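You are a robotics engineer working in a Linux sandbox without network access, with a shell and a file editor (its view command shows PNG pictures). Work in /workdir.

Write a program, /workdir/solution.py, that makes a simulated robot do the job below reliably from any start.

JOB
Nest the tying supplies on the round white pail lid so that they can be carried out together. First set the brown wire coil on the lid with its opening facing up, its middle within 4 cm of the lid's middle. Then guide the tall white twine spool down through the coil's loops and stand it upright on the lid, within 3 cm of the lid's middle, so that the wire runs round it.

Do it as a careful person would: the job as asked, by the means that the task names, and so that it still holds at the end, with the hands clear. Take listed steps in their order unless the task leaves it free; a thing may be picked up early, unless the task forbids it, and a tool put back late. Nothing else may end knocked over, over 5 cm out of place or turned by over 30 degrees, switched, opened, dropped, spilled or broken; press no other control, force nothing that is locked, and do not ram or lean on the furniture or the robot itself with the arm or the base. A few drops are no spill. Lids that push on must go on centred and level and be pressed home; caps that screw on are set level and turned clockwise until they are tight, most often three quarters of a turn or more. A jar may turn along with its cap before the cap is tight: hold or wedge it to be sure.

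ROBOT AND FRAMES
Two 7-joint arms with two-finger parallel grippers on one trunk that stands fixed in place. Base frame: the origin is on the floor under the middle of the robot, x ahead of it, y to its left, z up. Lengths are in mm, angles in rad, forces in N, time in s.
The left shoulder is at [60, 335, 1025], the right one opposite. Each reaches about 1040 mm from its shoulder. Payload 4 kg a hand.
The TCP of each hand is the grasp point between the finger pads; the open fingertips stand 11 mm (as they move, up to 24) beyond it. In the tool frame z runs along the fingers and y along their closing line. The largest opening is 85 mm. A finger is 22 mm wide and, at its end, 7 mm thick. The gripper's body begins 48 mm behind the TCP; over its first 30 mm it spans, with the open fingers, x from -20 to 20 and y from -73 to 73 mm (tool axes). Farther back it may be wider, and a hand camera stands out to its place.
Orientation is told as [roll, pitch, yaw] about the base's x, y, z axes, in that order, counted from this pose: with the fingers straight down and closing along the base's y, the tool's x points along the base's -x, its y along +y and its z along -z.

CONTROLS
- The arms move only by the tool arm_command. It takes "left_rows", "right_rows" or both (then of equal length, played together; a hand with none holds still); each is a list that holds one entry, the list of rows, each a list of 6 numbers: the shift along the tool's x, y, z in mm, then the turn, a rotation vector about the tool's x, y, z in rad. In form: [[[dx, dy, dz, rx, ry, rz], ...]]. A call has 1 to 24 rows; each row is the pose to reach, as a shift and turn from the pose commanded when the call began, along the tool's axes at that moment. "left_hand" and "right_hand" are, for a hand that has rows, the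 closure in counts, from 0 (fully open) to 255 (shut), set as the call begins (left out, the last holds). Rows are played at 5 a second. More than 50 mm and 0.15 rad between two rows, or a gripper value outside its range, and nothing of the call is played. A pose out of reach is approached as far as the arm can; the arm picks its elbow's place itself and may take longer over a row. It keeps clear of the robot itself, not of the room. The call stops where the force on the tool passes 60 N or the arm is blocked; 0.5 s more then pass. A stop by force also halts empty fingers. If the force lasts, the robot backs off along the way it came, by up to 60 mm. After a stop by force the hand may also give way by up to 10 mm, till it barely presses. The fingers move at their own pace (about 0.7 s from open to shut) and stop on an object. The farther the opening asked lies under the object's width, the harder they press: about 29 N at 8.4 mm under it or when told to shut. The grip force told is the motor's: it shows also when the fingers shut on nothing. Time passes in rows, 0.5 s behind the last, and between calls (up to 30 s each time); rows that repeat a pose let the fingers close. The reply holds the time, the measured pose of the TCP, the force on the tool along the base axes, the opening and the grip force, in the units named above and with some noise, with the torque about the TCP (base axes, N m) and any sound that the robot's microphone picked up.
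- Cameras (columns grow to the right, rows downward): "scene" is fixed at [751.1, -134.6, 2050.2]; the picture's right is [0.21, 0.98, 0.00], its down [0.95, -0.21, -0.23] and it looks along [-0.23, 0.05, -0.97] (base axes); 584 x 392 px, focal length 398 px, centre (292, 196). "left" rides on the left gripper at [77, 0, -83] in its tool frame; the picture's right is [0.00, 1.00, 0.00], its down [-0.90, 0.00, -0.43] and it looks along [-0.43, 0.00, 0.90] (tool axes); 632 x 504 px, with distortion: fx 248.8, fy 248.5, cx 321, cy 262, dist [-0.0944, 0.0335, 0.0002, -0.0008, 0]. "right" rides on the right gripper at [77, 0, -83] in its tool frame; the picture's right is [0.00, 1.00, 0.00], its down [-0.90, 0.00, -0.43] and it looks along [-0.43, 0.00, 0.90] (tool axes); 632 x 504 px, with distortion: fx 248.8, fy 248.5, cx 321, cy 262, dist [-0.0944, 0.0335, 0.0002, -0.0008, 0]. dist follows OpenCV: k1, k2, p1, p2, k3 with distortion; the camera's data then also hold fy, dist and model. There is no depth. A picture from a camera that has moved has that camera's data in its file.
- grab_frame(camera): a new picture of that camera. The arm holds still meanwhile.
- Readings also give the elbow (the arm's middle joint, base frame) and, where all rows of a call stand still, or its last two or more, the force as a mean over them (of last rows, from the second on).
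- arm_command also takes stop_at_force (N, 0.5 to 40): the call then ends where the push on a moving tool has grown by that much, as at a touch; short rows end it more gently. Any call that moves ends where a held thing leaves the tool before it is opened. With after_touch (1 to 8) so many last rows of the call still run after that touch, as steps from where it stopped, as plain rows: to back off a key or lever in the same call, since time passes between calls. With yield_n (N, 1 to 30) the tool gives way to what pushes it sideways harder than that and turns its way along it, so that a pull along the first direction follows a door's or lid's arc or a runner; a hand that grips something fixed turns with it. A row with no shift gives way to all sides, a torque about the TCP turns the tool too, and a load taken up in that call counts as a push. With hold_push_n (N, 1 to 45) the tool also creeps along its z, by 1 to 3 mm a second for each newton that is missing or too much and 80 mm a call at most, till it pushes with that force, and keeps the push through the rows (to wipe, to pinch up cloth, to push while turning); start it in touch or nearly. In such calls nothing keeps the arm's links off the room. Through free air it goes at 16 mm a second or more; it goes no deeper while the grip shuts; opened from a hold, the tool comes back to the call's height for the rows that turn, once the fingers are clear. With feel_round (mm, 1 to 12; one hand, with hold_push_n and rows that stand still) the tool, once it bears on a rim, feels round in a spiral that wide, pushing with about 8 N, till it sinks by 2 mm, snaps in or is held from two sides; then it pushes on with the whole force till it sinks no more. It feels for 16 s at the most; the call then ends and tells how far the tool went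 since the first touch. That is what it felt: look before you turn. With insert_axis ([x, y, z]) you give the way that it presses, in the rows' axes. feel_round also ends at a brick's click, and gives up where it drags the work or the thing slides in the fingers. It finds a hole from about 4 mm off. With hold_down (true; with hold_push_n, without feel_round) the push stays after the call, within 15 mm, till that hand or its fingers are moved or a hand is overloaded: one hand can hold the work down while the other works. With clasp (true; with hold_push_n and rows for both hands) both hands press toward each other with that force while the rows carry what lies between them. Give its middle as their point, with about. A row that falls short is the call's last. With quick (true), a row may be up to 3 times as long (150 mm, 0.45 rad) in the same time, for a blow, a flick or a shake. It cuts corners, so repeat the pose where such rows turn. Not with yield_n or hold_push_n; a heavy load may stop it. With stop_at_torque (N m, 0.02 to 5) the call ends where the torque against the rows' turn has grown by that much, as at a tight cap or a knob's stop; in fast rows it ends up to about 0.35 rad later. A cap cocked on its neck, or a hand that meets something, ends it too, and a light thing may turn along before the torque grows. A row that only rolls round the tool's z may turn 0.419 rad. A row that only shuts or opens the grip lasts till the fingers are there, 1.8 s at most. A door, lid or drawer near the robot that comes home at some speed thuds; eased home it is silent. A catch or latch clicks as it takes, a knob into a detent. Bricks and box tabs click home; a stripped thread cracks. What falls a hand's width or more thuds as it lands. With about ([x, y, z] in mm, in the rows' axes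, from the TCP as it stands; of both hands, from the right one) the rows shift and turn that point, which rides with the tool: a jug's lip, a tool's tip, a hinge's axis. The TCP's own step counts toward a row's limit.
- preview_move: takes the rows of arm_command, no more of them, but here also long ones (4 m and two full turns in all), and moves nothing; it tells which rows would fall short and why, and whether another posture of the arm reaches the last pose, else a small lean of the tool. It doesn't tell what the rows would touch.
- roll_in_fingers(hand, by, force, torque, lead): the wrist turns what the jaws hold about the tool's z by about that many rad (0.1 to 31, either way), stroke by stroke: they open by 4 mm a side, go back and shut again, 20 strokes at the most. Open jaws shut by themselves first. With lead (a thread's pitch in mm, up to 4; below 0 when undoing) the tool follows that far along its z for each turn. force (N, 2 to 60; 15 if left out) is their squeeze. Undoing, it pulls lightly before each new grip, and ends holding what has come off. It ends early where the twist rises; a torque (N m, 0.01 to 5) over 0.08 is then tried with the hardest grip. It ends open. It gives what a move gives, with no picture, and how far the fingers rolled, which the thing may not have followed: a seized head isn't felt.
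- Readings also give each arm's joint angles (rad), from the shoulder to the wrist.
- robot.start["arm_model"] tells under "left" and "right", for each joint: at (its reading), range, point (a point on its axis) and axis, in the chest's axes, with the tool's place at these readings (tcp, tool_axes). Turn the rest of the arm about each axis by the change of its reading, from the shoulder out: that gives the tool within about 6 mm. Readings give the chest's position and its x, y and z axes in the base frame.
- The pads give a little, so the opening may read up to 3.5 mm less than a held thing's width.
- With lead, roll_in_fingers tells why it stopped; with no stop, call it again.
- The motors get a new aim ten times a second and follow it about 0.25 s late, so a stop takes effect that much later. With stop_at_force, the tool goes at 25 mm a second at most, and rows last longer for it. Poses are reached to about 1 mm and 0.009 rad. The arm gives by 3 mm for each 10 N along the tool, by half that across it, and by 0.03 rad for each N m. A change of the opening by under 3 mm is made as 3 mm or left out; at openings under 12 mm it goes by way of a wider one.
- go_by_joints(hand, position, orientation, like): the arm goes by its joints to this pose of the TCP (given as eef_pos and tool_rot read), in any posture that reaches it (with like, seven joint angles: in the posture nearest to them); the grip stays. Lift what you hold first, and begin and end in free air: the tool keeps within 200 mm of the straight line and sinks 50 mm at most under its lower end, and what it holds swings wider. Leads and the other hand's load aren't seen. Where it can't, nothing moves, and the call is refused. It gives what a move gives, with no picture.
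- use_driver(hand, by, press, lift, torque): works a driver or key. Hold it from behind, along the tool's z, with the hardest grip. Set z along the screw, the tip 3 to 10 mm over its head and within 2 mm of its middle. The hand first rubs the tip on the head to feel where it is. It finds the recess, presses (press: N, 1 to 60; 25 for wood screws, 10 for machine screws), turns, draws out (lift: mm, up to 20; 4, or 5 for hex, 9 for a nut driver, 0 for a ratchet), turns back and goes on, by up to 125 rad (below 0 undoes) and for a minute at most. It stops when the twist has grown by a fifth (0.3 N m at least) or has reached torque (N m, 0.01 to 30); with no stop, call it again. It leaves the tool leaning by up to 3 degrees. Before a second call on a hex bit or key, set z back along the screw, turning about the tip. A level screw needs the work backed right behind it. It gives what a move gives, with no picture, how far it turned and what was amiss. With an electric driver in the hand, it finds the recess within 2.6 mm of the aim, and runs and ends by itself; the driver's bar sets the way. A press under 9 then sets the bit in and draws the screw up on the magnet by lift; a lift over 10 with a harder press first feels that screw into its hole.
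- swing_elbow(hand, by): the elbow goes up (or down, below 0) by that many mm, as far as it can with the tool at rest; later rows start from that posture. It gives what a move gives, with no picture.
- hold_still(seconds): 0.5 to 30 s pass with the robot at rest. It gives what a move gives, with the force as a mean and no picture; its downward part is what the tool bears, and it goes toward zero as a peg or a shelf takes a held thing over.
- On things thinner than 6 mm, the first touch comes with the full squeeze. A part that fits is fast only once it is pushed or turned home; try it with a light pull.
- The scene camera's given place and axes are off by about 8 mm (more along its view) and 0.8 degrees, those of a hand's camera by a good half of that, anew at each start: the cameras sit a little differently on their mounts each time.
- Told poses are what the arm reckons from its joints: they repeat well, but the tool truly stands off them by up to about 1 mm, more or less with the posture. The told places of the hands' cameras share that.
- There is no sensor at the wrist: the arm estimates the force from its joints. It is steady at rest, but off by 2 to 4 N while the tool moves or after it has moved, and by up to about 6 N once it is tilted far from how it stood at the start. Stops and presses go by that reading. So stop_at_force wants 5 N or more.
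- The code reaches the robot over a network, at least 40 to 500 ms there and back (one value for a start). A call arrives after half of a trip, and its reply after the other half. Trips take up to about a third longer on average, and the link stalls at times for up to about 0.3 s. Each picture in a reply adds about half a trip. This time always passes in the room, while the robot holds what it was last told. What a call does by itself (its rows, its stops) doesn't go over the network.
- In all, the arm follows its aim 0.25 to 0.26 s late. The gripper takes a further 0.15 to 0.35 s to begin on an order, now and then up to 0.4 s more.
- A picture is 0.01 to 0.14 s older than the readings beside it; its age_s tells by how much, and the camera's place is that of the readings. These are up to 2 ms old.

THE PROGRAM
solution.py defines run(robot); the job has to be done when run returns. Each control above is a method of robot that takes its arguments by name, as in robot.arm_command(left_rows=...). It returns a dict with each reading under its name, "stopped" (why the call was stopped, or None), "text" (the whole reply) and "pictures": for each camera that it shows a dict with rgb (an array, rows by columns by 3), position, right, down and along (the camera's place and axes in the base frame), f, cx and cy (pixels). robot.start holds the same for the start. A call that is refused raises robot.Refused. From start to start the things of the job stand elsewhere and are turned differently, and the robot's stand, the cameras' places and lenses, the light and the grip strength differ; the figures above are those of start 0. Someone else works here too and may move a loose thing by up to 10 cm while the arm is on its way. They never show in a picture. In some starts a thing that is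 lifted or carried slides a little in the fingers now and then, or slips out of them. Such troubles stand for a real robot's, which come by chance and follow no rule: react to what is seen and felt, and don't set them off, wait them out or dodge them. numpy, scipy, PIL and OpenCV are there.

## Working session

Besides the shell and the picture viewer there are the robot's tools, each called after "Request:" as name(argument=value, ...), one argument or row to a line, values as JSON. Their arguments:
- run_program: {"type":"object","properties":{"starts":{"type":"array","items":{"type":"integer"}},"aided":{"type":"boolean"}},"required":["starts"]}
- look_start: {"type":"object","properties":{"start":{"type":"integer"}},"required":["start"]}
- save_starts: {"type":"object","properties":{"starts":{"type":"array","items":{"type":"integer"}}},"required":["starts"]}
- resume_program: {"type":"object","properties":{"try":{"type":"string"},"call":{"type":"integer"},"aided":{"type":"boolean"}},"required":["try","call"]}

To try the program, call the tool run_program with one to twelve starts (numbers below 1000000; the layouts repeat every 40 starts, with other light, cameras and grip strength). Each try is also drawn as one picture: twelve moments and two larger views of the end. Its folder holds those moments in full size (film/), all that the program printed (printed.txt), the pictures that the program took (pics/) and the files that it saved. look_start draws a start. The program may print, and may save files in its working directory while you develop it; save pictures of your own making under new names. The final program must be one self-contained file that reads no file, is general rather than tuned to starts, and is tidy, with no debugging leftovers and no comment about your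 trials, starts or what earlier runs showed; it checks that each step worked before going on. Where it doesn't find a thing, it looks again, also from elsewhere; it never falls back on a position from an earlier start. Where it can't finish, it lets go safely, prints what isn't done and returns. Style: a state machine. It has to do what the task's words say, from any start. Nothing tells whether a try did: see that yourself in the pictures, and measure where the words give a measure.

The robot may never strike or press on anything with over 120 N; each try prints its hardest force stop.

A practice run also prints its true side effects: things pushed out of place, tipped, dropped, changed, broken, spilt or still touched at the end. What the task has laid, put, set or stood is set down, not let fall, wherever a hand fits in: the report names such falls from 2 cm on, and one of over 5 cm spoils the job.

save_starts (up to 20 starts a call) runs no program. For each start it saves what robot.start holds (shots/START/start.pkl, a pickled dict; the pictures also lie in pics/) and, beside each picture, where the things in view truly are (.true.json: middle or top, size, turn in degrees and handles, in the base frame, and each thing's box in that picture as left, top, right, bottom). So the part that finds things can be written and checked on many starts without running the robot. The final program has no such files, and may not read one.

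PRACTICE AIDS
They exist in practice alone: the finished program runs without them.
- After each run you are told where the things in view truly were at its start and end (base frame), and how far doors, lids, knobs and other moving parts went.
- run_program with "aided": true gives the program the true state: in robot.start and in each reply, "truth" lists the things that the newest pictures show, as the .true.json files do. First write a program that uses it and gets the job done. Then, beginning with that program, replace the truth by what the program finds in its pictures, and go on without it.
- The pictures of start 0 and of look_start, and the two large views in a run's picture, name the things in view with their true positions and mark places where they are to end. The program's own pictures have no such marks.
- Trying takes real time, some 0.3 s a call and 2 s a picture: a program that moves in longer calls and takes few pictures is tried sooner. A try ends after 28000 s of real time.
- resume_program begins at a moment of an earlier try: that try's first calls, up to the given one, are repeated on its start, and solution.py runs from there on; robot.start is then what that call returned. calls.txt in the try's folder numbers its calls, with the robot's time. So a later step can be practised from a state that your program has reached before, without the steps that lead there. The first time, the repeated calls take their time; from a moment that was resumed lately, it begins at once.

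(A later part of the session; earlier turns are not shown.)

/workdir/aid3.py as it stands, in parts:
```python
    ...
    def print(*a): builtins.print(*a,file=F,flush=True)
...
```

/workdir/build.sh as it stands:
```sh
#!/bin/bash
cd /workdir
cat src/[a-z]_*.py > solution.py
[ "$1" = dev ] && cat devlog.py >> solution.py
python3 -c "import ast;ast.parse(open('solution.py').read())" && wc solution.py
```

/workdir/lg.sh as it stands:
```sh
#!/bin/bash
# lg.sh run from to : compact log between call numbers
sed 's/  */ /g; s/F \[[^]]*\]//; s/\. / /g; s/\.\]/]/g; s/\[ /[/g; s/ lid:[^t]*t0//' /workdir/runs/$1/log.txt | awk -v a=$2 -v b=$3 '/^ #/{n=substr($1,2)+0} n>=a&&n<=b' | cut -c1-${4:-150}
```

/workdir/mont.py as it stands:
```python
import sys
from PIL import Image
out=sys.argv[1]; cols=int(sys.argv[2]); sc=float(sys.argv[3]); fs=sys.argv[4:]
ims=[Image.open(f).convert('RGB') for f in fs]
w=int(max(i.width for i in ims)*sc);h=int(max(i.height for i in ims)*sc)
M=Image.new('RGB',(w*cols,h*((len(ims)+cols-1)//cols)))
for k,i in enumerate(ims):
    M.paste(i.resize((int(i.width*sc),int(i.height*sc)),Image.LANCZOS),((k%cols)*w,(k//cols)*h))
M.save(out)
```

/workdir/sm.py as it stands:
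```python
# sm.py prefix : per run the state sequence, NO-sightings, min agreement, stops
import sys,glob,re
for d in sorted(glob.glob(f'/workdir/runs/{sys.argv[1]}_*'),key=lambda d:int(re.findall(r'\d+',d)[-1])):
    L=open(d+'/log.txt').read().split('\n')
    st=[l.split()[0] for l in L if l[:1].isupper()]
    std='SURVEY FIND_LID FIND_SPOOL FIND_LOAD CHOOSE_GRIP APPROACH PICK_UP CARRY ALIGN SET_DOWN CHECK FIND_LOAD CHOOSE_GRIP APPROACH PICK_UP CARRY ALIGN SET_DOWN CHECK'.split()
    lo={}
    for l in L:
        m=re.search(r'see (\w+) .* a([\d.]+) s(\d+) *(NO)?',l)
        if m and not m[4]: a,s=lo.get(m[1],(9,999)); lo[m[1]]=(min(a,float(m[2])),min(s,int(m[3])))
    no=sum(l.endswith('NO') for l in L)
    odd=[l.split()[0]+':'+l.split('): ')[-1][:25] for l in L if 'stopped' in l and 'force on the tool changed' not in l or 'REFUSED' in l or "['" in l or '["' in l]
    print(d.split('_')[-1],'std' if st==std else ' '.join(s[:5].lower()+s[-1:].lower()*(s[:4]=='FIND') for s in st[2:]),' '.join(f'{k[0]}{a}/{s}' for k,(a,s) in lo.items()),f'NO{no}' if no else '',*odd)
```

Request:
run_program(
  starts=[89,90,171,133,94,176,97,178,101,102,104,227],
)

```text
start 89: the program ran to its end; ended at 145 s after 51 calls; force stops 0; side effects: none; picture: runs/027_start89/film.png
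truly, at the start (base frame, mm): wire coil middle [491.0, -344.0, 933.0], turned -80.0 degrees; pail lid middle [479.0, 18.0, 872.0], turned -150.0 degrees; twine spool middle [615.0, 436.0, 947.0], turned 143.0 degrees; glass stirring rod middle [668.0, 183.0, 864.0], turned 176.0 degrees; lye beaker middle [694.0, -189.0, 895.0], turned -96.0 degrees
truly, at the end (base frame, mm): wire coil middle [478.0, 21.0, 956.0], turned -65.0 degrees; pail lid middle [479.0, 18.0, 872.0], turned -150.0 degrees; twine spool middle [480.0, 16.0, 971.0], turned 128.0 degrees; lye beaker middle [694.0, -189.0, 895.0], turned -96.0 degrees; glass stirring rod middle [668.0, 183.0, 864.0], turned 176.0 degrees; magnetic stir bar middle [704.0, -281.0, 864.0], turned -106.0 degrees; tag roll middle [728.0, 330.0, 885.0], turned 174.0 degrees
truly, parts that move: acidity meter switch slides from 0 (shut) to 12 (open) mm: -0 at the start, -0 to -0 on the way, -0 at the end; bench scale tare key slides from 0 (shut) to 5 (open) mm: -0 at the start, -0 to -0 on the way, -0 at the end; label printer print key slides from 0 (shut) to 5 (open) mm: -0 at the start, -0 to -0 on the way, -0 at the end
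Done: the coil lies on the lid and the spool stands inside it.

start 90: the program ran to its end; ended at 141 s after 50 calls; force stops 0; side effects: none; picture: runs/027_start90/film.png
truly, at the start (base frame, mm): wire coil middle [525.0, -434.0, 933.0], turned 108.0 degrees; pail lid middle [396.0, 38.0, 872.0], turned -17.0 degrees; twine spool middle [492.0, 462.0, 947.0], turned -3.0 degrees; glass stirring rod middle [565.0, 261.0, 864.0], turned -176.0 degrees; tag roll middle [605.0, 415.0, 885.0], turned -178.0 degrees; fuel beaker middle [645.0, 96.0, 908.0], turned -88.0 degrees; catch beaker middle [742.0, 189.0, 908.0], turned -88.0 degrees; lye beaker middle [640.0, -104.0, 895.0], turned -88.0 degrees
truly, at the end (base frame, mm): wire coil middle [397.0, 39.0, 957.0], turned 108.0 degrees; pail lid middle [396.0, 38.0, 872.0], turned -17.0 degrees; twine spool middle [394.0, 32.0, 971.0], turned -63.0 degrees; glass stirring rod middle [565.0, 261.0, 864.0], turned -176.0 degrees; tag roll middle [605.0, 415.0, 885.0], turned -178.0 degrees; lye beaker middle [640.0, -104.0, 895.0], turned -88.0 degrees
truly, parts that move: acidity meter switch slides from 0 (shut) to 12 (open) mm: -0 at the start, -0 to -0 on the way, -0 at the end; stirrer hotplate heat dial turns from 0 (shut) to 140 (open) degrees: 0 at the start, 0 to 0 on the way, 0 at the end; tube spinner switch turns from 0 (shut) to 70 (open) degrees: 0 at the start, 0 to 0 on the way, 0 at the end; stirrer hotplate stir switch turns from 0 (shut) to 70 (open) degrees: 0 at the start, 0 to 0 on the way, 0 at the end; flow cup cock turns from 0 (shut) to 90 (open) degrees: -0 at the start, -0 to -0 on the way, -0 at the end; label printer print key slides from 0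 (shut) to 5 (open) mm: -0 at the start, -0 to -0 on the way, -0 at the end; bench scale tare key slides from 0 (shut) to 5 (open) mm: -0 at the start, -0 to -0 on the way, -0 at the end
Done: the coil lies on the lid and the spool stands inside it.

start 171: the program ran to its end; ended at 146 s after 49 calls; force stops 0; side effects: none; picture: runs/027_start171/film.png
truly, at the start (base frame, mm): wire coil middle [575.0, -488.0, 933.0], turned -35.0 degrees; pail lid middle [507.0, -52.0, 872.0], turned 11.0 degrees; twine spool middle [398.0, 305.0, 947.0], turned 140.0 degrees; fuel beaker middle [675.0, 123.0, 908.0], turned -85.0 degrees; glass stirring rod middle [585.0, 283.0, 864.0], turned -173.0 degrees; lye beaker middle [683.0, -77.0, 895.0], turned -85.0 degrees; catch beaker middle [766.0, 222.0, 908.0], turned -85.0 degrees; oil beaker middle [775.0, 22.0, 908.0], turned -85.0 degrees; tag roll middle [615.0, 439.0, 885.0], turned -175.0 degrees
truly, at the end (base frame, mm): wire coil middle [509.0, -51.0, 957.0], turned -80.0 degrees; pail lid middle [507.0, -52.0, 872.0], turned 11.0 degrees; twine spool middle [508.0, -55.0, 971.0], turned 140.0 degrees; glass stirring rod middle [585.0, 283.0, 864.0], turned -173.0 degrees; fuel beaker middle [675.0, 123.0, 908.0], turned -85.0 degrees; tag roll middle [615.0, 439.0, 885.0], turned -175.0 degrees; catch beaker middle [766.0, 222.0, 908.0], turned -85.0 degrees; magnetic stir bar middle [711.0, -165.0, 864.0], turned -95.0 degrees; lye beaker middle [683.0, -77.0, 895.0], turned -85.0 degrees
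truly, parts that move: tube spinner switch turns from 0 (shut) to 70 (open) degrees: 0 at the start, 0 to 0 on the way, 0 at the end; stirrer hotplate stir switch turns from 0 (shut) to 70 (open) degrees: 0 at the start, 0 to 0 on the way, 0 at the end; acidity meter switch slides from 0 (shut) to 12 (open) mm: -0 at the start, -0 to -0 on the way, -0 at the end; stirrer hotplate heat dial turns from 0 (shut) to 140 (open) degrees: 0 at the start, 0 to 0 on the way, 0 at the end; flow cup cock turns from 0 (shut) to 90 (open) degrees: -0 at the start, -0 to -0 on the way, -0 at the end
Done: the coil lies on the lid and the spool stands inside it.

start 133: the program ran to its end; ended at 157 s after 52 calls; force stops 0; side effects: none; picture: runs/027_start133/film.png
truly, at the start (base frame, mm): wire coil middle [419.0, -110.0, 933.0], turned -86.0 degrees; pail lid middle [434.0, 196.0, 872.0], turned -95.0 degrees; twine spool middle [456.0, 463.0, 947.0], turned 76.0 degrees; tag roll middle [599.0, 516.0, 885.0], turned -173.0 degrees; glass stirring rod middle [573.0, 359.0, 864.0], turned -171.0 degrees; acidity meter switch middle [578.0, 692.0, 886.0], slid to -0.0 (shut 0.0, open 12.0); acidity meter middle [570.0, 762.0, 871.0], turned -173.0 degrees; lye beaker middle [681.0, 2.0, 895.0], turned -83.0 degrees; fuel beaker middle [667.0, 202.0, 908.0], turned -83.0 degrees
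truly, at the end (base frame, mm): wire coil middle [434.0, 200.0, 956.0], turned -85.0 degrees; pail lid middle [434.0, 196.0, 872.0], turned -95.0 degrees; twine spool middle [434.0, 197.0, 971.0], turned 46.0 degrees; tag roll middle [599.0, 516.0, 885.0], turned -173.0 degrees; glass stirring rod middle [573.0, 359.0, 864.0], turned -171.0 degrees; acidity meter switch middle [578.0, 692.0, 886.0], slid to -0.0 (shut 0.0, open 12.0); lye beaker middle [681.0, 2.0, 895.0], turned -83.0 degrees; acidity meter middle [570.0, 762.0, 871.0], turned -173.0 degrees
truly, parts that move: acidity meter switch slides from 0 (shut) to 12 (open) mm: -0 at the start, -0 to -0 on the way, -0 at the end; label printer print key slides from 0 (shut) to 5 (open) mm: -0 at the start, -0 to -0 on the way, -0 at the end; bench scale tare key slides from 0 (shut) to 5 (open) mm: -0 at the start, -0 to -0 on the way, -0 at the end
Done: the coil lies on the lid and the spool stands inside it.

start 94: the program ran to its end; ended at 142 s after 51 calls; force stops 0; side effects: none; picture: runs/027_start94/film.png
truly, at the start (base frame, mm): wire coil middle [452.0, -318.0, 933.0], turned -57.0 degrees; pail lid middle [452.0, 87.0, 872.0], turned -73.0 degrees; twine spool middle [555.0, 424.0, 947.0], turned -142.0 degrees; glass stirring rod middle [652.0, 252.0, 864.0], turned 176.0 degrees; fuel beaker middle [711.0, 78.0, 908.0], turned -96.0 degrees; lye beaker middle [682.0, -120.0, 895.0], turned -96.0 degrees
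truly, at the end (base frame, mm): wire coil middle [448.0, 93.0, 956.0], turned -73.0 degrees; pail lid middle [453.0, 87.0, 872.0], turned -73.0 degrees; twine spool middle [453.0, 87.0, 971.0], turned -158.0 degrees; lye beaker middle [682.0, -120.0, 895.0], turned -96.0 degrees; glass stirring rod middle [652.0, 252.0, 864.0], turned 176.0 degrees; magnetic stir bar middle [693.0, -211.0, 864.0], turned -106.0 degrees; tag roll middle [712.0, 400.0, 885.0], turned 174.0 degrees
truly, parts that move: acidity meter switch slides from 0 (shut) to 12 (open) mm: -0 at the start, -0 to -0 on the way, -0 at the end; bench scale tare key slides from 0 (shut) to 5 (open) mm: -0 at the start, -0 to -0 on the way, -0 at the end; label printer print key slides from 0 (shut) to 5 (open) mm: -0 at the start, -0 to -0 on the way, -0 at the end
Done: the coil lies on the lid and the spool stands inside it.

start 176: the program ran to its end; ended at 425 s after 171 calls; force stops 0; side effects: none; picture: runs/027_start176/film.png
truly, at the start (base frame, mm): wire coil middle [498.0, -236.0, 933.0], turned -109.0 degrees; pail lid middle [403.0, 66.0, 872.0], turned 98.0 degrees; twine spool middle [380.0, 465.0, 947.0], turned -122.0 degrees; lye beaker middle [675.0, -91.0, 895.0], turned -88.0 degrees; fuel beaker middle [677.0, 110.0, 908.0], turned -88.0 degrees; magnetic stir bar middle [699.0, -180.0, 864.0], turned -98.0 degrees; glass stirring rod middle [595.0, 274.0, 864.0], turned -176.0 degrees; oil beaker middle [771.0, 3.0, 908.0], turned -88.0 degrees
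truly, at the end (base frame, mm): wire coil middle [403.0, 68.0, 956.0], turned -104.0 degrees; pail lid middle [403.0, 66.0, 872.0], turned 97.0 degrees; twine spool middle [400.0, 66.0, 971.0], turned 117.0 degrees; glass stirring rod middle [595.0, 274.0, 864.0], turned -176.0 degrees; tag roll middle [633.0, 428.0, 885.0], turned -178.0 degrees
truly, parts that move: stirrer hotplate heat dial turns from 0 (shut) to 140 (open) degrees: 0 at the start, 0 to 0 on the way, 0 at the end; acidity meter switch slides from 0 (shut) to 12 (open) mm: -0 at the start, -0 to -0 on the way, -0 at the end; label printer print key slides from 0 (shut) to 5 (open) mm: -0 at the start, -0 to -0 on the way, -0 at the end; bench scale tare key slides from 0 (shut) to 5 (open) mm: -0 at the start, -0 to -0 on the way, -0 at the end; flow cup cock turns from 0 (shut) to 90 (open) degrees: -0 at the start, -0 to -0 on the way, -0 at the end; label printer lid turns from 0 (shut) to 95 (open) degrees: -0 at the start, -0 to -0 on the way, -0 at the end
Done: the coil lies on the lid and the spool stands inside it.

start 97: the program ran to its end; ended at 145 s after 61 calls; force stops 0; side effects: none; picture: runs/027_start97/film.png
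truly, at the start (base frame, mm): wire coil middle [503.0, -456.0, 933.0], turned -80.0 degrees; pail lid middle [441.0, -57.0, 872.0], turned -57.0 degrees; twine spool middle [515.0, 380.0, 947.0], turned 78.0 degrees; fuel beaker middle [667.0, 103.0, 908.0], turned -92.0 degrees; glass stirring rod middle [598.0, 274.0, 864.0], turned 180.0 degrees; lye beaker middle [649.0, -96.0, 895.0], turned -92.0 degrees; oil beaker middle [752.0, -10.0, 908.0], turned -92.0 degrees; catch beaker middle [770.0, 189.0, 908.0], turned -92.0 degrees; magnetic stir bar middle [665.0, -187.0, 864.0], turned -102.0 degrees; tag roll middle [649.0, 424.0, 885.0], turned 178.0 degrees
truly, at the end (base frame, mm): wire coil middle [441.0, -54.0, 957.0], turned -79.0 degrees; pail lid middle [441.0, -57.0, 872.0], turned -57.0 degrees; twine spool middle [442.0, -59.0, 971.0], turned 77.0 degrees; glass stirring rod middle [598.0, 274.0, 864.0], turned 180.0 degrees; fuel beaker middle [667.0, 103.0, 908.0], turned -92.0 degrees; tag roll middle [649.0, 424.0, 885.0], turned 178.0 degrees; magnetic stir bar middle [665.0, -187.0, 864.0], turned -102.0 degrees
truly, parts that move: acidity meter switch slides from 0 (shut) to 12 (open) mm: -0 at the start, -0 to -0 on the way, -0 at the end; bench scale tare key slides from 0 (shut) to 5 (open) mm: -0 at the start, -0 to -0 on the way, -0 at the end; label printer print key slides from 0 (shut) to 5 (open) mm: -0 at the start, -0 to -0 on the way, -0 at the end; flow cup cock turns from 0 (shut) to 90 (open) degrees: -0 at the start, -0 to -0 on the way, -0 at the end; stirrer hotplate stir switch turns from 0 (shut) to 70 (open) degrees: 0 at the start, 0 to 0 on the way, 0 at the end; stirrer hotplate heat dial turns from 0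 (shut) to 140 (open) degrees: 0 at the start, 0 to 0 on the way, 0 at the end
Done: the coil lies on the lid and the spool stands inside it.

start 178: the program ran to its end; ended at 136 s after 50 calls; force stops 0; side effects: none; picture: runs/027_start178/film.png
truly, at the start (base frame, mm): wire coil middle [486.0, -486.0, 933.0], turned -44.0 degrees; pail lid middle [418.0, 7.0, 872.0], turned 106.0 degrees; twine spool middle [434.0, 220.0, 947.0], turned -82.0 degrees; glass stirring rod middle [622.0, 233.0, 864.0], turned 179.0 degrees; fuel beaker middle [689.0, 62.0, 908.0], turned -93.0 degrees; lye beaker middle [669.0, -137.0, 895.0], turned -93.0 degrees; catch beaker middle [793.0, 148.0, 908.0], turned -93.0 degrees; magnetic stir bar middle [685.0, -228.0, 864.0], turned -103.0 degrees; tag roll middle [674.0, 384.0, 885.0], turned 177.0 degrees; oil beaker middle [773.0, -52.0, 908.0], turned -93.0 degrees
truly, at the end (base frame, mm): wire coil middle [417.0, 12.0, 957.0], turned -59.0 degrees; pail lid middle [418.0, 7.0, 872.0], turned 106.0 degrees; twine spool middle [418.0, 2.0, 971.0], turned -82.0 degrees; glass stirring rod middle [622.0, 233.0, 864.0], turned 179.0 degrees; tag roll middle [674.0, 384.0, 885.0], turned 177.0 degrees
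truly, parts that move: tube spinner switch turns from 0 (shut) to 70 (open) degrees: 0 at the start, 0 to 0 on the way, 0 at the end; acidity meter switch slides from 0 (shut) to 12 (open) mm: -0 at the start, -0 to -0 on the way, -0 at the end
Done: the coil lies on the lid and the spool stands inside it.

start 101: the program ran to its end; ended at 139 s after 50 calls; force stops 0; side effects: none; picture: runs/027_start101/film.png
truly, at the start (base frame, mm): wire coil middle [716.0, -439.0, 933.0], turned 39.0 degrees; pail lid middle [638.0, -8.0, 872.0], turned -2.0 degrees; twine spool middle [673.0, 477.0, 947.0], turned 103.0 degrees
truly, at the end (base frame, mm): wire coil middle [635.0, -3.0, 957.0], turned 68.0 degrees; pail lid middle [638.0, -8.0, 872.0], turned -2.0 degrees; twine spool middle [637.0, -13.0, 971.0], turned 103.0 degrees; glass stirring rod middle [805.0, 278.0, 864.0], turned -177.0 degrees; tag roll middle [847.0, 431.0, 885.0], turned -179.0 degrees; fuel beaker middle [884.0, 112.0, 908.0], turned -89.0 degrees
truly, parts that move: burette stopcock turns from 0 (shut) to 90 (open) degrees: -0 at the start, -0 to -0 on the way, -0 at the end; tube spinner switch turns from 0 (shut) to 70 (open) degrees: 0 at the start, 0 to 0 on the way, 0 at the end; stirrer hotplate stir switch turns from 0 (shut) to 70 (open) degrees: 0 at the start, 0 to 0 on the way, 0 at the end; stirrer hotplate heat dial turns from 0 (shut) to 140 (open) degrees: 0 at the start, 0 to 0 on the way, 0 at the end; flow cup cock turns from 0 (shut) to 90 (open) degrees: -0 at the start, -0 to -0 on the way, -0 at the end; acidity meter switch slides from 0 (shut) to 12 (open) mm: -0 at the start, -0 to -0 on the way, -0 at the end; bench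 scale tare key slides from 0 (shut) to 5 (open) mm: -0 at the start, -0 to -0 on the way, -0 at the end; label printer print key slides from 0 (shut) to 5 (open) mm: -0 at the start, -0 to -0 on the way, -0 at the end
Done: the coil lies on the lid and the spool stands inside it.

start 102: the program ran to its end; ended at 148 s after 52 calls; force stops 0; side effects: none; picture: runs/027_start102/film.png
truly, at the start (base frame, mm): wire coil middle [540.0, -410.0, 933.0], turned -123.0 degrees; pail lid middle [494.0, -45.0, 872.0], turned 177.0 degrees; twine spool middle [535.0, 404.0, 947.0], turned 53.0 degrees; glass stirring rod middle [643.0, 256.0, 864.0], turned 180.0 degrees; fuel beaker middle [711.0, 85.0, 908.0], turned -92.0 degrees; lye beaker middle [692.0, -114.0, 895.0], turned -92.0 degrees; magnetic stir bar middle [709.0, -205.0, 864.0], turned -102.0 degrees; catch beaker middle [815.0, 171.0, 908.0], turned -92.0 degrees; tag roll middle [694.0, 406.0, 885.0], turned 178.0 degrees; oil beaker middle [796.0, -28.0, 908.0], turned -92.0 degrees; methanol beaker middle [778.0, -218.0, 908.0], turned -92.0 degrees
truly, at the end (base frame, mm): wire coil middle [495.0, -41.0, 957.0], turned -107.0 degrees; pail lid middle [494.0, -45.0, 872.0], turned 177.0 degrees; twine spool middle [492.0, -50.0, 971.0], turned 41.0 degrees; glass stirring rod middle [643.0, 256.0, 864.0], turned 180.0 degrees; fuel beaker middle [711.0, 85.0, 908.0], turned -92.0 degrees; tag roll middle [694.0, 406.0, 885.0], turned 178.0 degrees; magnetic stir bar middle [709.0, -205.0, 864.0], turned -102.0 degrees; lye beaker middle [692.0, -114.0, 895.0], turned -92.0 degrees
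truly, parts that move: stirrer hotplate heat dial turns from 0 (shut) to 140 (open) degrees: 0 at the start, 0 to 0 on the way, 0 at the end; acidity meter switch slides from 0 (shut) to 12 (open) mm: -0 at the start, -0 to -0 on the way, -0 at the end; bench scale tare key slides from 0 (shut) to 5 (open) mm: -0 at the start, -0 to -0 on the way, -0 at the end; label printer print key slides from 0 (shut) to 5 (open) mm: -0 at the start, -0 to -0 on the way, -0 at the end; flow cup cock turns from 0 (shut) to 90 (open) degrees: -0 at the start, -0 to -0 on the way, -0 at the end; stirrer hotplate stir switch turns from 0 (shut) to 70 (open) degrees: 0 at the start, 0 to 0 on the way, 0 at the end
Done: the coil lies on the lid and the spool stands inside it.

start 104: the program ran to its end; ended at 182 s after 52 calls; force stops 0; side effects: none; picture: runs/027_start104/film.png
truly, at the start (base frame, mm): wire coil middle [481.0, -183.0, 933.0], turned -83.0 degrees; pail lid middle [414.0, 135.0, 872.0], turned -87.0 degrees; twine spool middle [455.0, 593.0, 947.0], turned 164.0 degrees; lye beaker middle [685.0, -24.0, 895.0], turned -85.0 degrees; fuel beaker middle [678.0, 176.0, 908.0], turned -85.0 degrees; glass stirring rod middle [589.0, 337.0, 864.0], turned -173.0 degrees; magnetic stir bar middle [713.0, -112.0, 864.0], turned -95.0 degrees; oil beaker middle [777.0, 74.0, 908.0], turned -85.0 degrees; tag roll middle [621.0, 492.0, 885.0], turned -175.0 degrees
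truly, at the end (base frame, mm): wire coil middle [413.0, 137.0, 956.0], turned -84.0 degrees; pail lid middle [414.0, 135.0, 872.0], turned -87.0 degrees; twine spool middle [413.0, 133.0, 971.0], turned 164.0 degrees; glass stirring rod middle [589.0, 337.0, 864.0], turned -173.0 degrees; tag roll middle [621.0, 492.0, 885.0], turned -175.0 degrees
truly, parts that move: acidity meter switch slides from 0 (shut) to 12 (open) mm: -0 at the start, -0 to -0 on the way, -0 at the end; bench scale tare key slides from 0 (shut) to 5 (open) mm: -0 at the start, -0 to -0 on the way, -0 at the end; label printer print key slides from 0 (shut) to 5 (open) mm: -0 at the start, -0 to -0 on the way, -0 at the end
Done: the coil lies on the lid and the spool stands inside it.

start 227: the program ran to its end; ended at 118 s after 49 calls; force stops 0; side effects: none; picture: runs/027_start227/film.png
truly, at the start (base frame, mm): wire coil middle [457.0, -443.0, 933.0], turned -69.0 degrees; pail lid middle [414.0, -34.0, 872.0], turned 26.0 degrees; twine spool middle [360.0, 240.0, 947.0], turned 174.0 degrees; lye beaker middle [648.0, -179.0, 895.0], turned -94.0 degrees; magnetic stir bar middle [662.0, -270.0, 864.0], turned -104.0 degrees; glass stirring rod middle [606.0, 192.0, 864.0], turned 178.0 degrees; fuel beaker middle [670.0, 20.0, 908.0], turned -94.0 degrees; methanol beaker middle [731.0, -285.0, 908.0], turned -94.0 degrees; oil beaker middle [753.0, -96.0, 908.0], turned -94.0 degrees
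truly, at the end (base frame, mm): wire coil middle [414.0, -31.0, 957.0], turned -69.0 degrees; pail lid middle [414.0, -34.0, 872.0], turned 26.0 degrees; twine spool middle [415.0, -36.0, 972.0], turned -156.0 degrees; glass stirring rod middle [606.0, 192.0, 864.0], turned 178.0 degrees; lye beaker middle [648.0, -179.0, 895.0], turned -94.0 degrees; tag roll middle [661.0, 341.0, 885.0], turned 176.0 degrees; magnetic stir bar middle [662.0, -270.0, 864.0], turned -104.0 degrees
truly, parts that move: acidity meter switch slides from 0 (shut) to 12 (open) mm: -0 at the start, -0 to -0 on the way, -0 at the end
Done: the coil lies on the lid and the spool stands inside it.
```

```bash
cd /workdir; python3 sm.py 027; grep -H "out of reach" runs/027*/log.txt | cut -c1-200; ./lg.sh 027_start176 28 171 100 | grep -E "^(PICK|RECOV|BACK|SET|ALIGN|CARRY)|w 7|w [0-6]|plan|NO" | cut -c1-90
```

```text
start89 std l0.81/53 s0.89/51 c0.88/50 
start90 std l0.92/56 s0.86/58 c0.89/68 
start94 std l0.78/49 s0.96/49 c0.89/63 
start97 find_l find_d choos appro pick_ carry align recov check find_d choos appro pick_ carry align set_d check l0.65/31 s0.94/62 c0.92/56 
start101 std l0.89/50 s0.93/59 c0.87/59 
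start102 std l0.92/54 s0.92/56 c0.89/85 
start104 std l0.94/51 s0.96/57 c0.95/65 
start133 std l0.88/48 s0.98/61 c0.92/55 
start171 std l0.94/48 s0.92/56 c0.91/63 
start176 find_l find_d choos appro pick_ carry align set_d check find_d choos appro pick_ carry recov check find_l find_d choos appro pick_ carry align set_d check find_d choos choos appro pick_ recov check find_d choos choos appro pick_ carry recov check find_d choos choos appro pick_ carry set_d recov check find_d choos appro pick_ carry align set_d check l0.92/50 s0.7/58 c0.84/51  #113:the held thing left the t #139:the held thing left the t
start178 std l0.78/54 s0.93/61 c0.87/60 
start227 std l0.81/51 s0.78/59 c0.95/54 
 plan (array([0 , 0 , 132.1]), array([0.4, -0.4, -0.9]), 0, array([-1.2, -0 , -0.2, 1.7, -
PICK_UP spool left
 #39 arm_c left t123 [380.2 466.3 992.7] w 79.6  
 #40 arm_c left t124 [380.3 466.4 1021.4] w 79.2  
CARRY spool left
 plan (array([0 , 0 , 132.1]), array([0.4, -0.4, -0.9]), 0, array([-0.9, 0.1, -0 , 2 , -0.
 #42 arm_c left t127 [389.6 290 1020.1] w 76.4  
RECOVER spool left
 #43 arm_c left t128 [389.7 290.2 1020 ] w 76.4  
 #44 arm_c left t130 [390 289.9 1019.4] w 76.4  stopped in row 3 (left hand): the force on
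 plan (array([0.7, -81.3, 47.1]), array([-0.1, -0.2, -1 ]), 15, array([0.6, 0.2, -0.1, 1.3
 #60 arm_c right t180 [359.2 51.1 1001.8] w 52.4  
 #61 arm_c right t184 [344.6 72.2 933.2] w 52.4  
PICK_UP coil right
 #62 arm_c right t186 [344.3 72.3 933.9] w 4.8  
 #63 arm_c right t188 [338.2 77.4 971.6] w 4.8  
CARRY coil right
 plan (array([0.7, -81.3, 47.1]), array([-0.1, -0.2, -1 ]), 15, array([0.8, 0.4, -0.1, 1.6
 #65 arm_c right t190 [327.3 86.5 970.6] w 4.8  
ALIGN coil right
 #67 arm_c right t191 [323.2 84.1 973.1] w 4.8  
SET_DOWN coil right
 #69 arm_c right t192 [323.1 85 960 ] w 4.8  
 #70 arm_c right t195 [322.6 84.9 933.9] w 4.8  stopped in row 10 (right hand): the force 
 #71 arm_c right t197 [323 84.8 934.3] w 52.0  
 #72 arm_c right t199 [336.3 64.5 1051.8] w 52.0  
 #73 arm_c right t201 [303.7 29.1 1149.5] w 52.0  
 plan None
 plan None
 plan (array([0., 0., 110]), array([0.7, -0.7, -0 ]), -15, array([-0.1, 0.2, -0.1, 1.3, -0
PICK_UP spool left
 #89 arm_c left t241 [513.9 305.8 902.7] w 79.6  
 #90 arm_c left t243 [513.7 305.2 930.7] w 73.2  
RECOVER spool left
 #91 arm_c left t244 [513.7 305.2 930.6] w 73.2  
 #92 arm_c left t246 [514 304.8 929.3] w 73.2  stopped in row 2 (left hand): the force on 
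 plan None
 plan None
 plan (array([0., 0., 110]), array([0.7, -0.7, -0.2]), -15, array([0 , 0.4, -0 , 1.1, -0 ,
PICK_UP spool left
 #110 arm_c left t289 [516.2 299 902.6] w 79.6  
 #111 arm_c left t291 [516.6 298.9 933.9] w 79.6  
CARRY spool left
 plan (array([0., 0., 110]), array([0.7, -0.7, -0.2]), -15, array([0 , 0.6, -0 , 1.5, -0 ,
 #113 arm_c left t292 [516.9 297.2 937.5] w 67.2  stopped in row 2 (left hand): the held t
RECOVER spool left
 #114 arm_c left t293 [516.8 297.7 937.5] w 67.2  
 #115 arm_c left t294 [517.1 296.9 937 ] w 67.2  stopped in row 2 (left hand): the force o
 plan None
 plan None
 plan (array([0., 0., 110]), array([0.7, -0.7, -0.2]), -15, array([0 , 0.4, -0 , 1.1, -0 ,
PICK_UP spool left
 #133 arm_c left t337 [521.6 288.1 903.9] w 79.6  
 #134 arm_c left t338 [521.4 288.8 933.9] w 79.6  
CARRY spool left
 plan (array([0., 0., 110]), array([0.7, -0.7, -0.2]), -15, array([0 , 0.6, -0 , 1.4, -0 ,
 #136 arm_c left t344 [508.5 294.8 999.3] w 79.6  
 #137 arm_c left t345 [486.2 326.4 998.1] w 79.6  
 #138 arm_c left t346 [485.3 325.4 997.9] w 79.6  
 #139 arm_c left t349 [390.2 454.5 999.2] w 13.3  stopped in row 8 (left hand): the held t
SET_DOWN spool left
 #140 arm_c left t352 [390.4 454.6 962.3] w 0.0  
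RECOVER spool left
 #141 arm_c left t353 [390.5 454.7 962.5] w 0.0  
 plan (array([0 , 0 , 132.8]), array([0.3, -0.6, -0.8]), 0, array([-1.1, 0.1, -0.2, 1.6, -
PICK_UP spool left
 #157 arm_c left t398 [428.5 400.6 993.2] w 79.6  
 #158 arm_c left t399 [428.6 400.8 1020.7] w 79.6  
CARRY spool left
 plan (array([0 , 0 , 132.8]), array([0.3, -0.6, -0.8]), 0, array([-0.9, 0.3, -0.2, 1.9, -
 #160 arm_c left t401 [418.8 294 1021 ] w 79.6  
 #161 arm_c left t403 [419.3 293.5 1201.5] w 79.6  
 #162 arm_c left t406 [398.8 65.5 1202.2] w 79.6  
ALIGN spool left
SET_DOWN spool left
 #164 arm_c left t413 [399.5 65.4 1043.7] w 79.6  
 #165 arm_c left t416 [400.6 65.1 1017.5] w 79.6  stopped in row 9 (left hand): the force 
```

View /workdir/runs/027_start176/film.png

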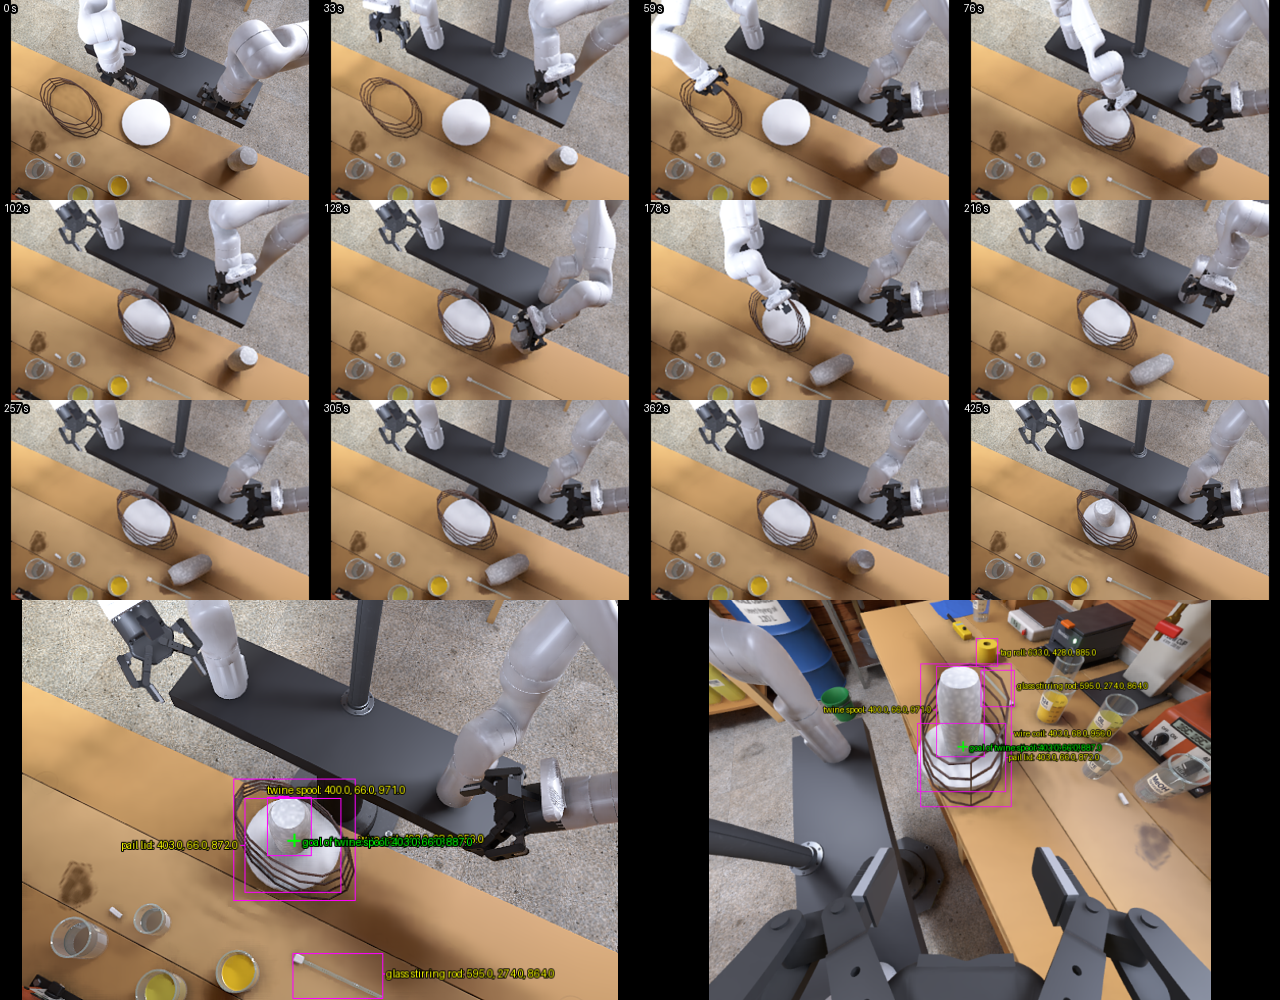

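```bash
cd /workdir && ./lg.sh 027_start176 41 57 100 | cut -c1-80;  ./lg.sh 027_start97 15 26 120 | cut -c1-110
```

```text
 #41 look right
 see lid (400,66,860 l0 h0) a0.97 s66 
 plan (array([0 , 0 , 132.1]), array([0.4, -0.4, -0.9]), 0, array([-0.9, 0.1, -0
 #42 arm_c left t127 [389.6 290 1020.1] w 76.4  
RECOVER spool left
 #43 arm_c left t128 [389.7 290.2 1020 ] w 76.4  
 #44 arm_c left t130 [390 289.9 1019.4] w 76.4  stopped in row 3 (left hand): th
 #45 arm_c left t131 [390 290 1019.4] w 85.2  
 #46 arm_c left t134 [346.7 332.8 1123 ] w 85.2  
CHECK spool left
 #47 go_by left t137 [290.7 346.1 1125.9] w 85.2  
 #48 look right
 see lid (399,65,860 l0 h0) a0.96 s75 
 see coil (408,41,874 l9 h-120) a0.88 s122 
 #49 look left
 see lid (405,66,860 l0 h0) a0.92 s77 
 see coil (413,39,874 l8 h-120) a0.95 s152 
FIND_SPOOL coil left
 #50 go_by left t149 [271.8 304 1165 ] w 85.2  
 #51 look left
 see spool (426,371,889 l82 h-0) a0.81 s86 
FIND_LOAD coil left
 #52 go_by right t156 [289.3 -90.8 1126.1] w 85.2  
 #53 look right
 see coil (409,39,873 l9 h-120) a0.87 s108 
CHOOSE_GRIP coil left
 #54 go_by left t166 [296.4 346.7 1125.8] w 85.2  
 plan (array([0.7, -81.3, 47.1]), array([-0.1, -0.2, -1 ]), 15, array([0.6, 0.2,
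APPROACH coil right
 #55 go_by right t173 [325.9 9.5 1150.1] w 85.2  
 #56 arm_c right t175 [367 42.3 1044.7] w 85.2  
 #57 look right
 see coil (409,39,874 l9 h-120) a0.90 s77 
 #15 arm_c right t49 [423.5 -468.6 907.5] w 4.8  
 #16 arm_c right t51 [424.4 -468.5 971 ] w 4.8  
CARRY coil right
 #17 look left
 see lid (440,-55,860 l0 h0) a0.97 s87 
 plan (array([-0.7, -81.3, 47.1]), array([0.1, -0.2, -1 ]), 0, array([-0.2, 0.3, 0.1, 1.7, 0.2, 1.2, -1.2]))
 #18 arm_c right t56 [359.6 -68.2 969.7] w 4.8  
ALIGN coil right
 #19 look left
 see lid (440,-62,860 l0 h-0) a0.65 s33 
 see coil (438,-56,921 l1 h-79) a0.98 s109 
 #20 arm_c right t57 [361.6 -74.8 971.6] w 4.8  
 #21 look left
 see lid (440,-55,860 l0 h-0) a0.95 s60 
 see coil (440,-62,924 l0 h-80) a0.98 s110 
 #22 arm_c right t58 [361 -67.5 971.7] w 4.8  
 #23 look left
 see lid (440,-59,860 l0 h0) a0.74 s39 
 see coil (440,-55,924 l0 h-80) a0.95 s106 
 #24 arm_c right t60 [359.9 -72 970.9] w 4.8  
 #25 look left
 see lid (440,-55,860 l0 h0) a0.97 s56 
 see coil (439,-60,923 l0 h-80) a0.99 s110 
 #26 arm_c right t61 [360.7 -67.5 971.8] w 4.8  
```

```bash
cd /workdir && cat src/[a-z]_*.py > solution.py && cat >> solution.py <<'E'


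def run(robot):
    import pickle
    out = []
    for cam in ("right", "left", "scene"):
        r = robot.grab_frame(camera=cam)
        out.append(r)
        if cam == "right":
            print([(t["name"], t["centre"], t["tilt"]) for t in r["truth"] if t["name"] in ("wire coil", "twine spool")], r["left_eef_pos"], r["left_gripper_width"], r["left_ft_force"], r["left_torque"])
    pickle.dump(out, open("held.pkl", "wb"))
E
grep -B3 -A3 "^RECOVER spool" runs/022_start5[27]/log.txt runs/013_start2[467]/log.txt runs/015_*/log.txt | grep "stopped\|RECOV" | cut -c1-130
```

```text
runs/022_start52/log.txt-    #45 arm_c left t117 [ 467.2  405.8 1161.9] w 57.9 F [-1.3  1.8 -0.3] stopped in row 8 (left hand): th
runs/022_start52/log.txt:RECOVER spool left
runs/022_start57/log.txt:RECOVER spool left
runs/022_start57/log.txt-    #41 arm_c left t98 [ 480.1  171.4 1026.7] w 74.1 F [-2.8  1.   0.4] stopped in row 2 (left hand): the
runs/013_start24/log.txt-    #40 arm_c left t130 [ 428.8  306.6 1198.1] w 35.1 F [ 2.3 -0.3 -1. ] stopped in row 13 (left hand): t
runs/013_start24/log.txt:RECOVER spool left
runs/013_start24/log.txt-    #42 arm_c left t139 [ 429.   306.5 1023.8] w 0.0 F [ 3.2 -2.1  1.3] stopped in row 3 (left hand): the
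runs/013_start26/log.txt-    #38 arm_c left t107 [ 478.7  366.5 1140.8] w 21.6 F [ 1.8 -1.9  1.1] stopped in row 10 (left hand): t
runs/013_start26/log.txt:RECOVER spool left
runs/013_start26/log.txt-    #39 arm_c left t111 [ 478.8  366.2 1061. ] w 0.0 F [ 1.4 -1.6  0.6] stopped in row 10 (left hand): th
runs/013_start26/log.txt-    #40 arm_c left t113 [ 479.2  366.3 1061. ] w 0.0 F [ 1.8 -0.3 -0.4] stopped in row 2 (left hand): the
runs/013_start27/log.txt-    #37 arm_c left t116 [ 357.   240.5 1084.7] w 35.6 F [ 0.7  0.  -1. ] stopped in row 6 (left hand): th
runs/013_start27/log.txt:RECOVER spool left
runs/013_start27/log.txt-    #38 arm_c left t118 [ 357.9  240.3 1061.5] w 0.0 F [ 1.5 -0.2 -0.2] stopped in row 5 (left hand): the
runs/013_start27/log.txt-    #39 arm_c left t120 [ 357.6  240.4 1061.5] w 0.0 F [ 0.4 -0.9  0.3] stopped in row 2 (left hand): the
runs/013_start27/log.txt-    #51 arm_c left t155 [ 355.4  246.  1074. ] w 0.0 F [ 0.8  3.2 -1.4] stopped in row 6 (left hand): the
runs/013_start27/log.txt:RECOVER spool left
runs/015_start24/log.txt:RECOVER spool left
runs/015_start24/log.txt-    #40 arm_c left t128 [ 454.3  592.1 1026.8] w 73.2 F [ 0.5 -0.8  0.4] stopped in row 3 (left hand): th
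runs/015_start24/log.txt:RECOVER spool left
runs/015_start24/log.txt-    #58 arm_c left t168 [ 432.4  362.9 1025.8] w 73.5 F [1.  0.4 1.5] stopped in row 3 (left hand): the f
runs/015_start24/log.txt:RECOVER spool left
runs/015_start24/log.txt-    #74 arm_c left t209 [ 433.4  366.5 1026.3] w 73.5 F [ 0.9 -1.   1.5] stopped in row 3 (left hand): th
runs/015_start26/log.txt-    #39 arm_c left t113 [ 474.6  274.7 1027.2] w 72.7 F [ 2.4 -0.1  0.5] stopped in row 6 (left hand): th
runs/015_start26/log.txt:RECOVER spool left
runs/015_start26/log.txt-    #42 arm_c left t118 [ 475.4  275.  1027.4] w 72.7 F [ 1.8 -1.2  0.7] stopped in row 3 (left hand): th
runs/015_start4/log.txt:RECOVER spool left
runs/015_start4/log.txt-    #39 arm_c left t108 [ 566.3  406.  1024.4] w 74.1 F [-0.7  1.1  1.7] stopped in row 3 (left hand): the
runs/015_start53/log.txt:RECOVER spool left
runs/015_start53/log.txt-    #39 arm_c left t117 [ 455.1  463.3 1024.3] w 74.0 F [-1.5 -0.2  0.2] stopped in row 3 (left hand): th
runs/015_start53/log.txt:RECOVER spool left
runs/015_start53/log.txt-    #55 arm_c left t151 [ 455.9  462.4 1025.8] w 73.2 F [-0.6 -0.3  0.6] stopped in row 3 (left hand): th
runs/015_start53/log.txt-    #72 arm_c left t186 [ 452.9  421.1 1127.6] w 23.2 F [-1.1  0.  -1.3] stopped in row 6 (left hand): th
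runs/015_start53/log.txt:RECOVER spool left
```

Request:
resume_program(
  try="027_start176",
  call=44,
  aided=true,
)

```text
start 176: the program crashed; ended at 130 s after 1 calls; force stops 0; side effects: twine ball is still touched; picture: runs/028_start176/film.png
truly, at the start (base frame, mm): wire coil middle [498.0, -236.0, 933.0], turned -109.0 degrees; pail lid middle [403.0, 66.0, 872.0], turned 98.0 degrees; twine spool middle [380.0, 465.0, 947.0], turned -122.0 degrees; lye beaker middle [675.0, -91.0, 895.0], turned -88.0 degrees; fuel beaker middle [677.0, 110.0, 908.0], turned -88.0 degrees; magnetic stir bar middle [699.0, -180.0, 864.0], turned -98.0 degrees; glass stirring rod middle [595.0, 274.0, 864.0], turned -176.0 degrees; oil beaker middle [771.0, 3.0, 908.0], turned -88.0 degrees
truly, at the end (base frame, mm): wire coil middle [404.0, 67.0, 957.0], turned -110.0 degrees; pail lid middle [403.0, 66.0, 872.0], turned 98.0 degrees; twine spool middle [383.0, 310.0, 949.0], turned -127.0 degrees; glass stirring rod middle [595.0, 274.0, 864.0], turned -176.0 degrees; tag roll middle [633.0, 428.0, 885.0], turned -178.0 degrees; fuel beaker middle [677.0, 110.0, 908.0], turned -88.0 degrees; catch beaker middle [773.0, 204.0, 908.0], turned -88.0 degrees; acidity meter switch middle [625.0, 606.0, 886.0], slid to -0.0 (shut 0.0, open 12.0); acidity meter middle [622.0, 676.0, 871.0], turned -178.0 degrees
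truly, parts that move: stirrer hotplate heat dial turns from 0 (shut) to 140 (open) degrees: 0 at the start, 0 to 0 on the way, 0 at the end; acidity meter switch slides from 0 (shut) to 12 (open) mm: -0 at the start, -0 to -0 on the way, -0 at the end
Traceback (most recent call last):
  File "solution.py", line 1331, in run
    print([(t["name"], t["centre"], t["tilt"]) for t in r["truth"] if t["name"] in ("wire coil", "twine spool")], r["left_eef_pos"], r["left_gripper_width"], r["left_ft_force"], r["left_torque"])
                                                                                                                  ~^^^^^^^^^^^^^^^^
KeyError: 'left_eef_pos'
```

```bash
cd /workdir && sed -i 's/, r\["left_eef_pos"\].*$/)/' solution.py && tail -5 solution.py; ./lg.sh 015_start24 56 62 90; ./lg.sh 022_start57 39 46 90
```

```text
        r = robot.grab_frame(camera=cam)
        out.append(r)
        if cam == "right":
            print([(t["name"], t["centre"], t["tilt"]) for t in r["truth"] if t["name"] in ("wire coil", "twine spool")])
    pickle.dump(out, open("held.pkl", "wb"))
 #56 arm_c left t166 [431.9 363.4 1025.7] w 73.5  
RECOVER spool left
 #57 arm_c left t167 [431.8 363.2 1025.8] w 73.5  
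 #58 arm_c left t168 [432.4 362.9 1025.8] w 73.5  stopped in row 3 (left hand): the force 
 #59 arm_c left t170 [432.4 362.9 1025.8] w 85.2  
 #60 arm_c left t172 [380.1 332.7 1129.8] w 84.9  
CHECK spool left
 #61 go_by left t182 [303.7 413.6 1125.6] w 84.9  
 #62 look right coil:[414 137 957] y-84 t0 spool:[434 365 948] y165 t0
 see lid (413,133,859 l0 h0) a1.00 s71 
 see coil (413,138,883 l0 h-84) a0.98 s141 
FIND_LOAD spool left
 #39 arm_c left t96 [480.2 173.4 1026.4] w 74.1  
RECOVER spool left
 #40 arm_c left t97 [480.2 173.3 1026.4] w 74.1  
 #41 arm_c left t98 [480.1 171.4 1026.7] w 74.1  stopped in row 2 (left hand): the force o
 #42 arm_c left t100 [478.8 170.4 1026.6] w 85.3  
 #43 arm_c left t102 [421 186.6 1130.7] w 85.3  
CHECK spool left
 #44 go_by left t109 [329.6 219.2 1125.7] w 85.3  
 #45 look right
 see lid (439,-61,860 l0 h0) a1.00 s72 
 see coil (439,-53,884 l0 h-81) a0.94 s150 
 #46 look right
 see lid (439,-61,860 l0 h0) a1.00 s69 
 see spool (479,197,860 l0 h0) a0.93 s77 
```

Request:
resume_program(
  try="027_start176",
  call=44,
  aided=true,
)

```text
start 176: the program ran to its end; ended at 130 s after 3 calls; force stops 0; side effects: twine ball is still touched; picture: runs/029_start176/film.png
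truly, at the start (base frame, mm): wire coil middle [498.0, -236.0, 933.0], turned -109.0 degrees; pail lid middle [403.0, 66.0, 872.0], turned 98.0 degrees; twine spool middle [380.0, 465.0, 947.0], turned -122.0 degrees; lye beaker middle [675.0, -91.0, 895.0], turned -88.0 degrees; fuel beaker middle [677.0, 110.0, 908.0], turned -88.0 degrees; magnetic stir bar middle [699.0, -180.0, 864.0], turned -98.0 degrees; glass stirring rod middle [595.0, 274.0, 864.0], turned -176.0 degrees; oil beaker middle [771.0, 3.0, 908.0], turned -88.0 degrees
truly, at the end (base frame, mm): wire coil middle [404.0, 67.0, 957.0], turned -110.0 degrees; pail lid middle [403.0, 66.0, 872.0], turned 98.0 degrees; twine spool middle [383.0, 310.0, 949.0], turned -127.0 degrees; glass stirring rod middle [595.0, 274.0, 864.0], turned -176.0 degrees; tag roll middle [633.0, 428.0, 885.0], turned -178.0 degrees; fuel beaker middle [677.0, 110.0, 908.0], turned -88.0 degrees; catch beaker middle [773.0, 204.0, 908.0], turned -88.0 degrees; acidity meter middle [622.0, 676.0, 871.0], turned -178.0 degrees
[('wire coil', [404.0, 67.0, 957.0], 0), ('twine spool', [383.0, 310.0, 949.0], 22)]
```

```bash
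cd /workdir && ./build.sh dev; ls runs/029_start176/pics; python3 mont.py a.png 2 1 $(ls runs/029_start176/pics/*_right.png | tail -1) $(ls runs/029_start176/pics/*_left.png | tail -1)
```

```text
 1471  8275 69131 solution.py
062_right.json
062_right.png
063_left.json
063_left.png
064_scene.json
064_scene.png
```

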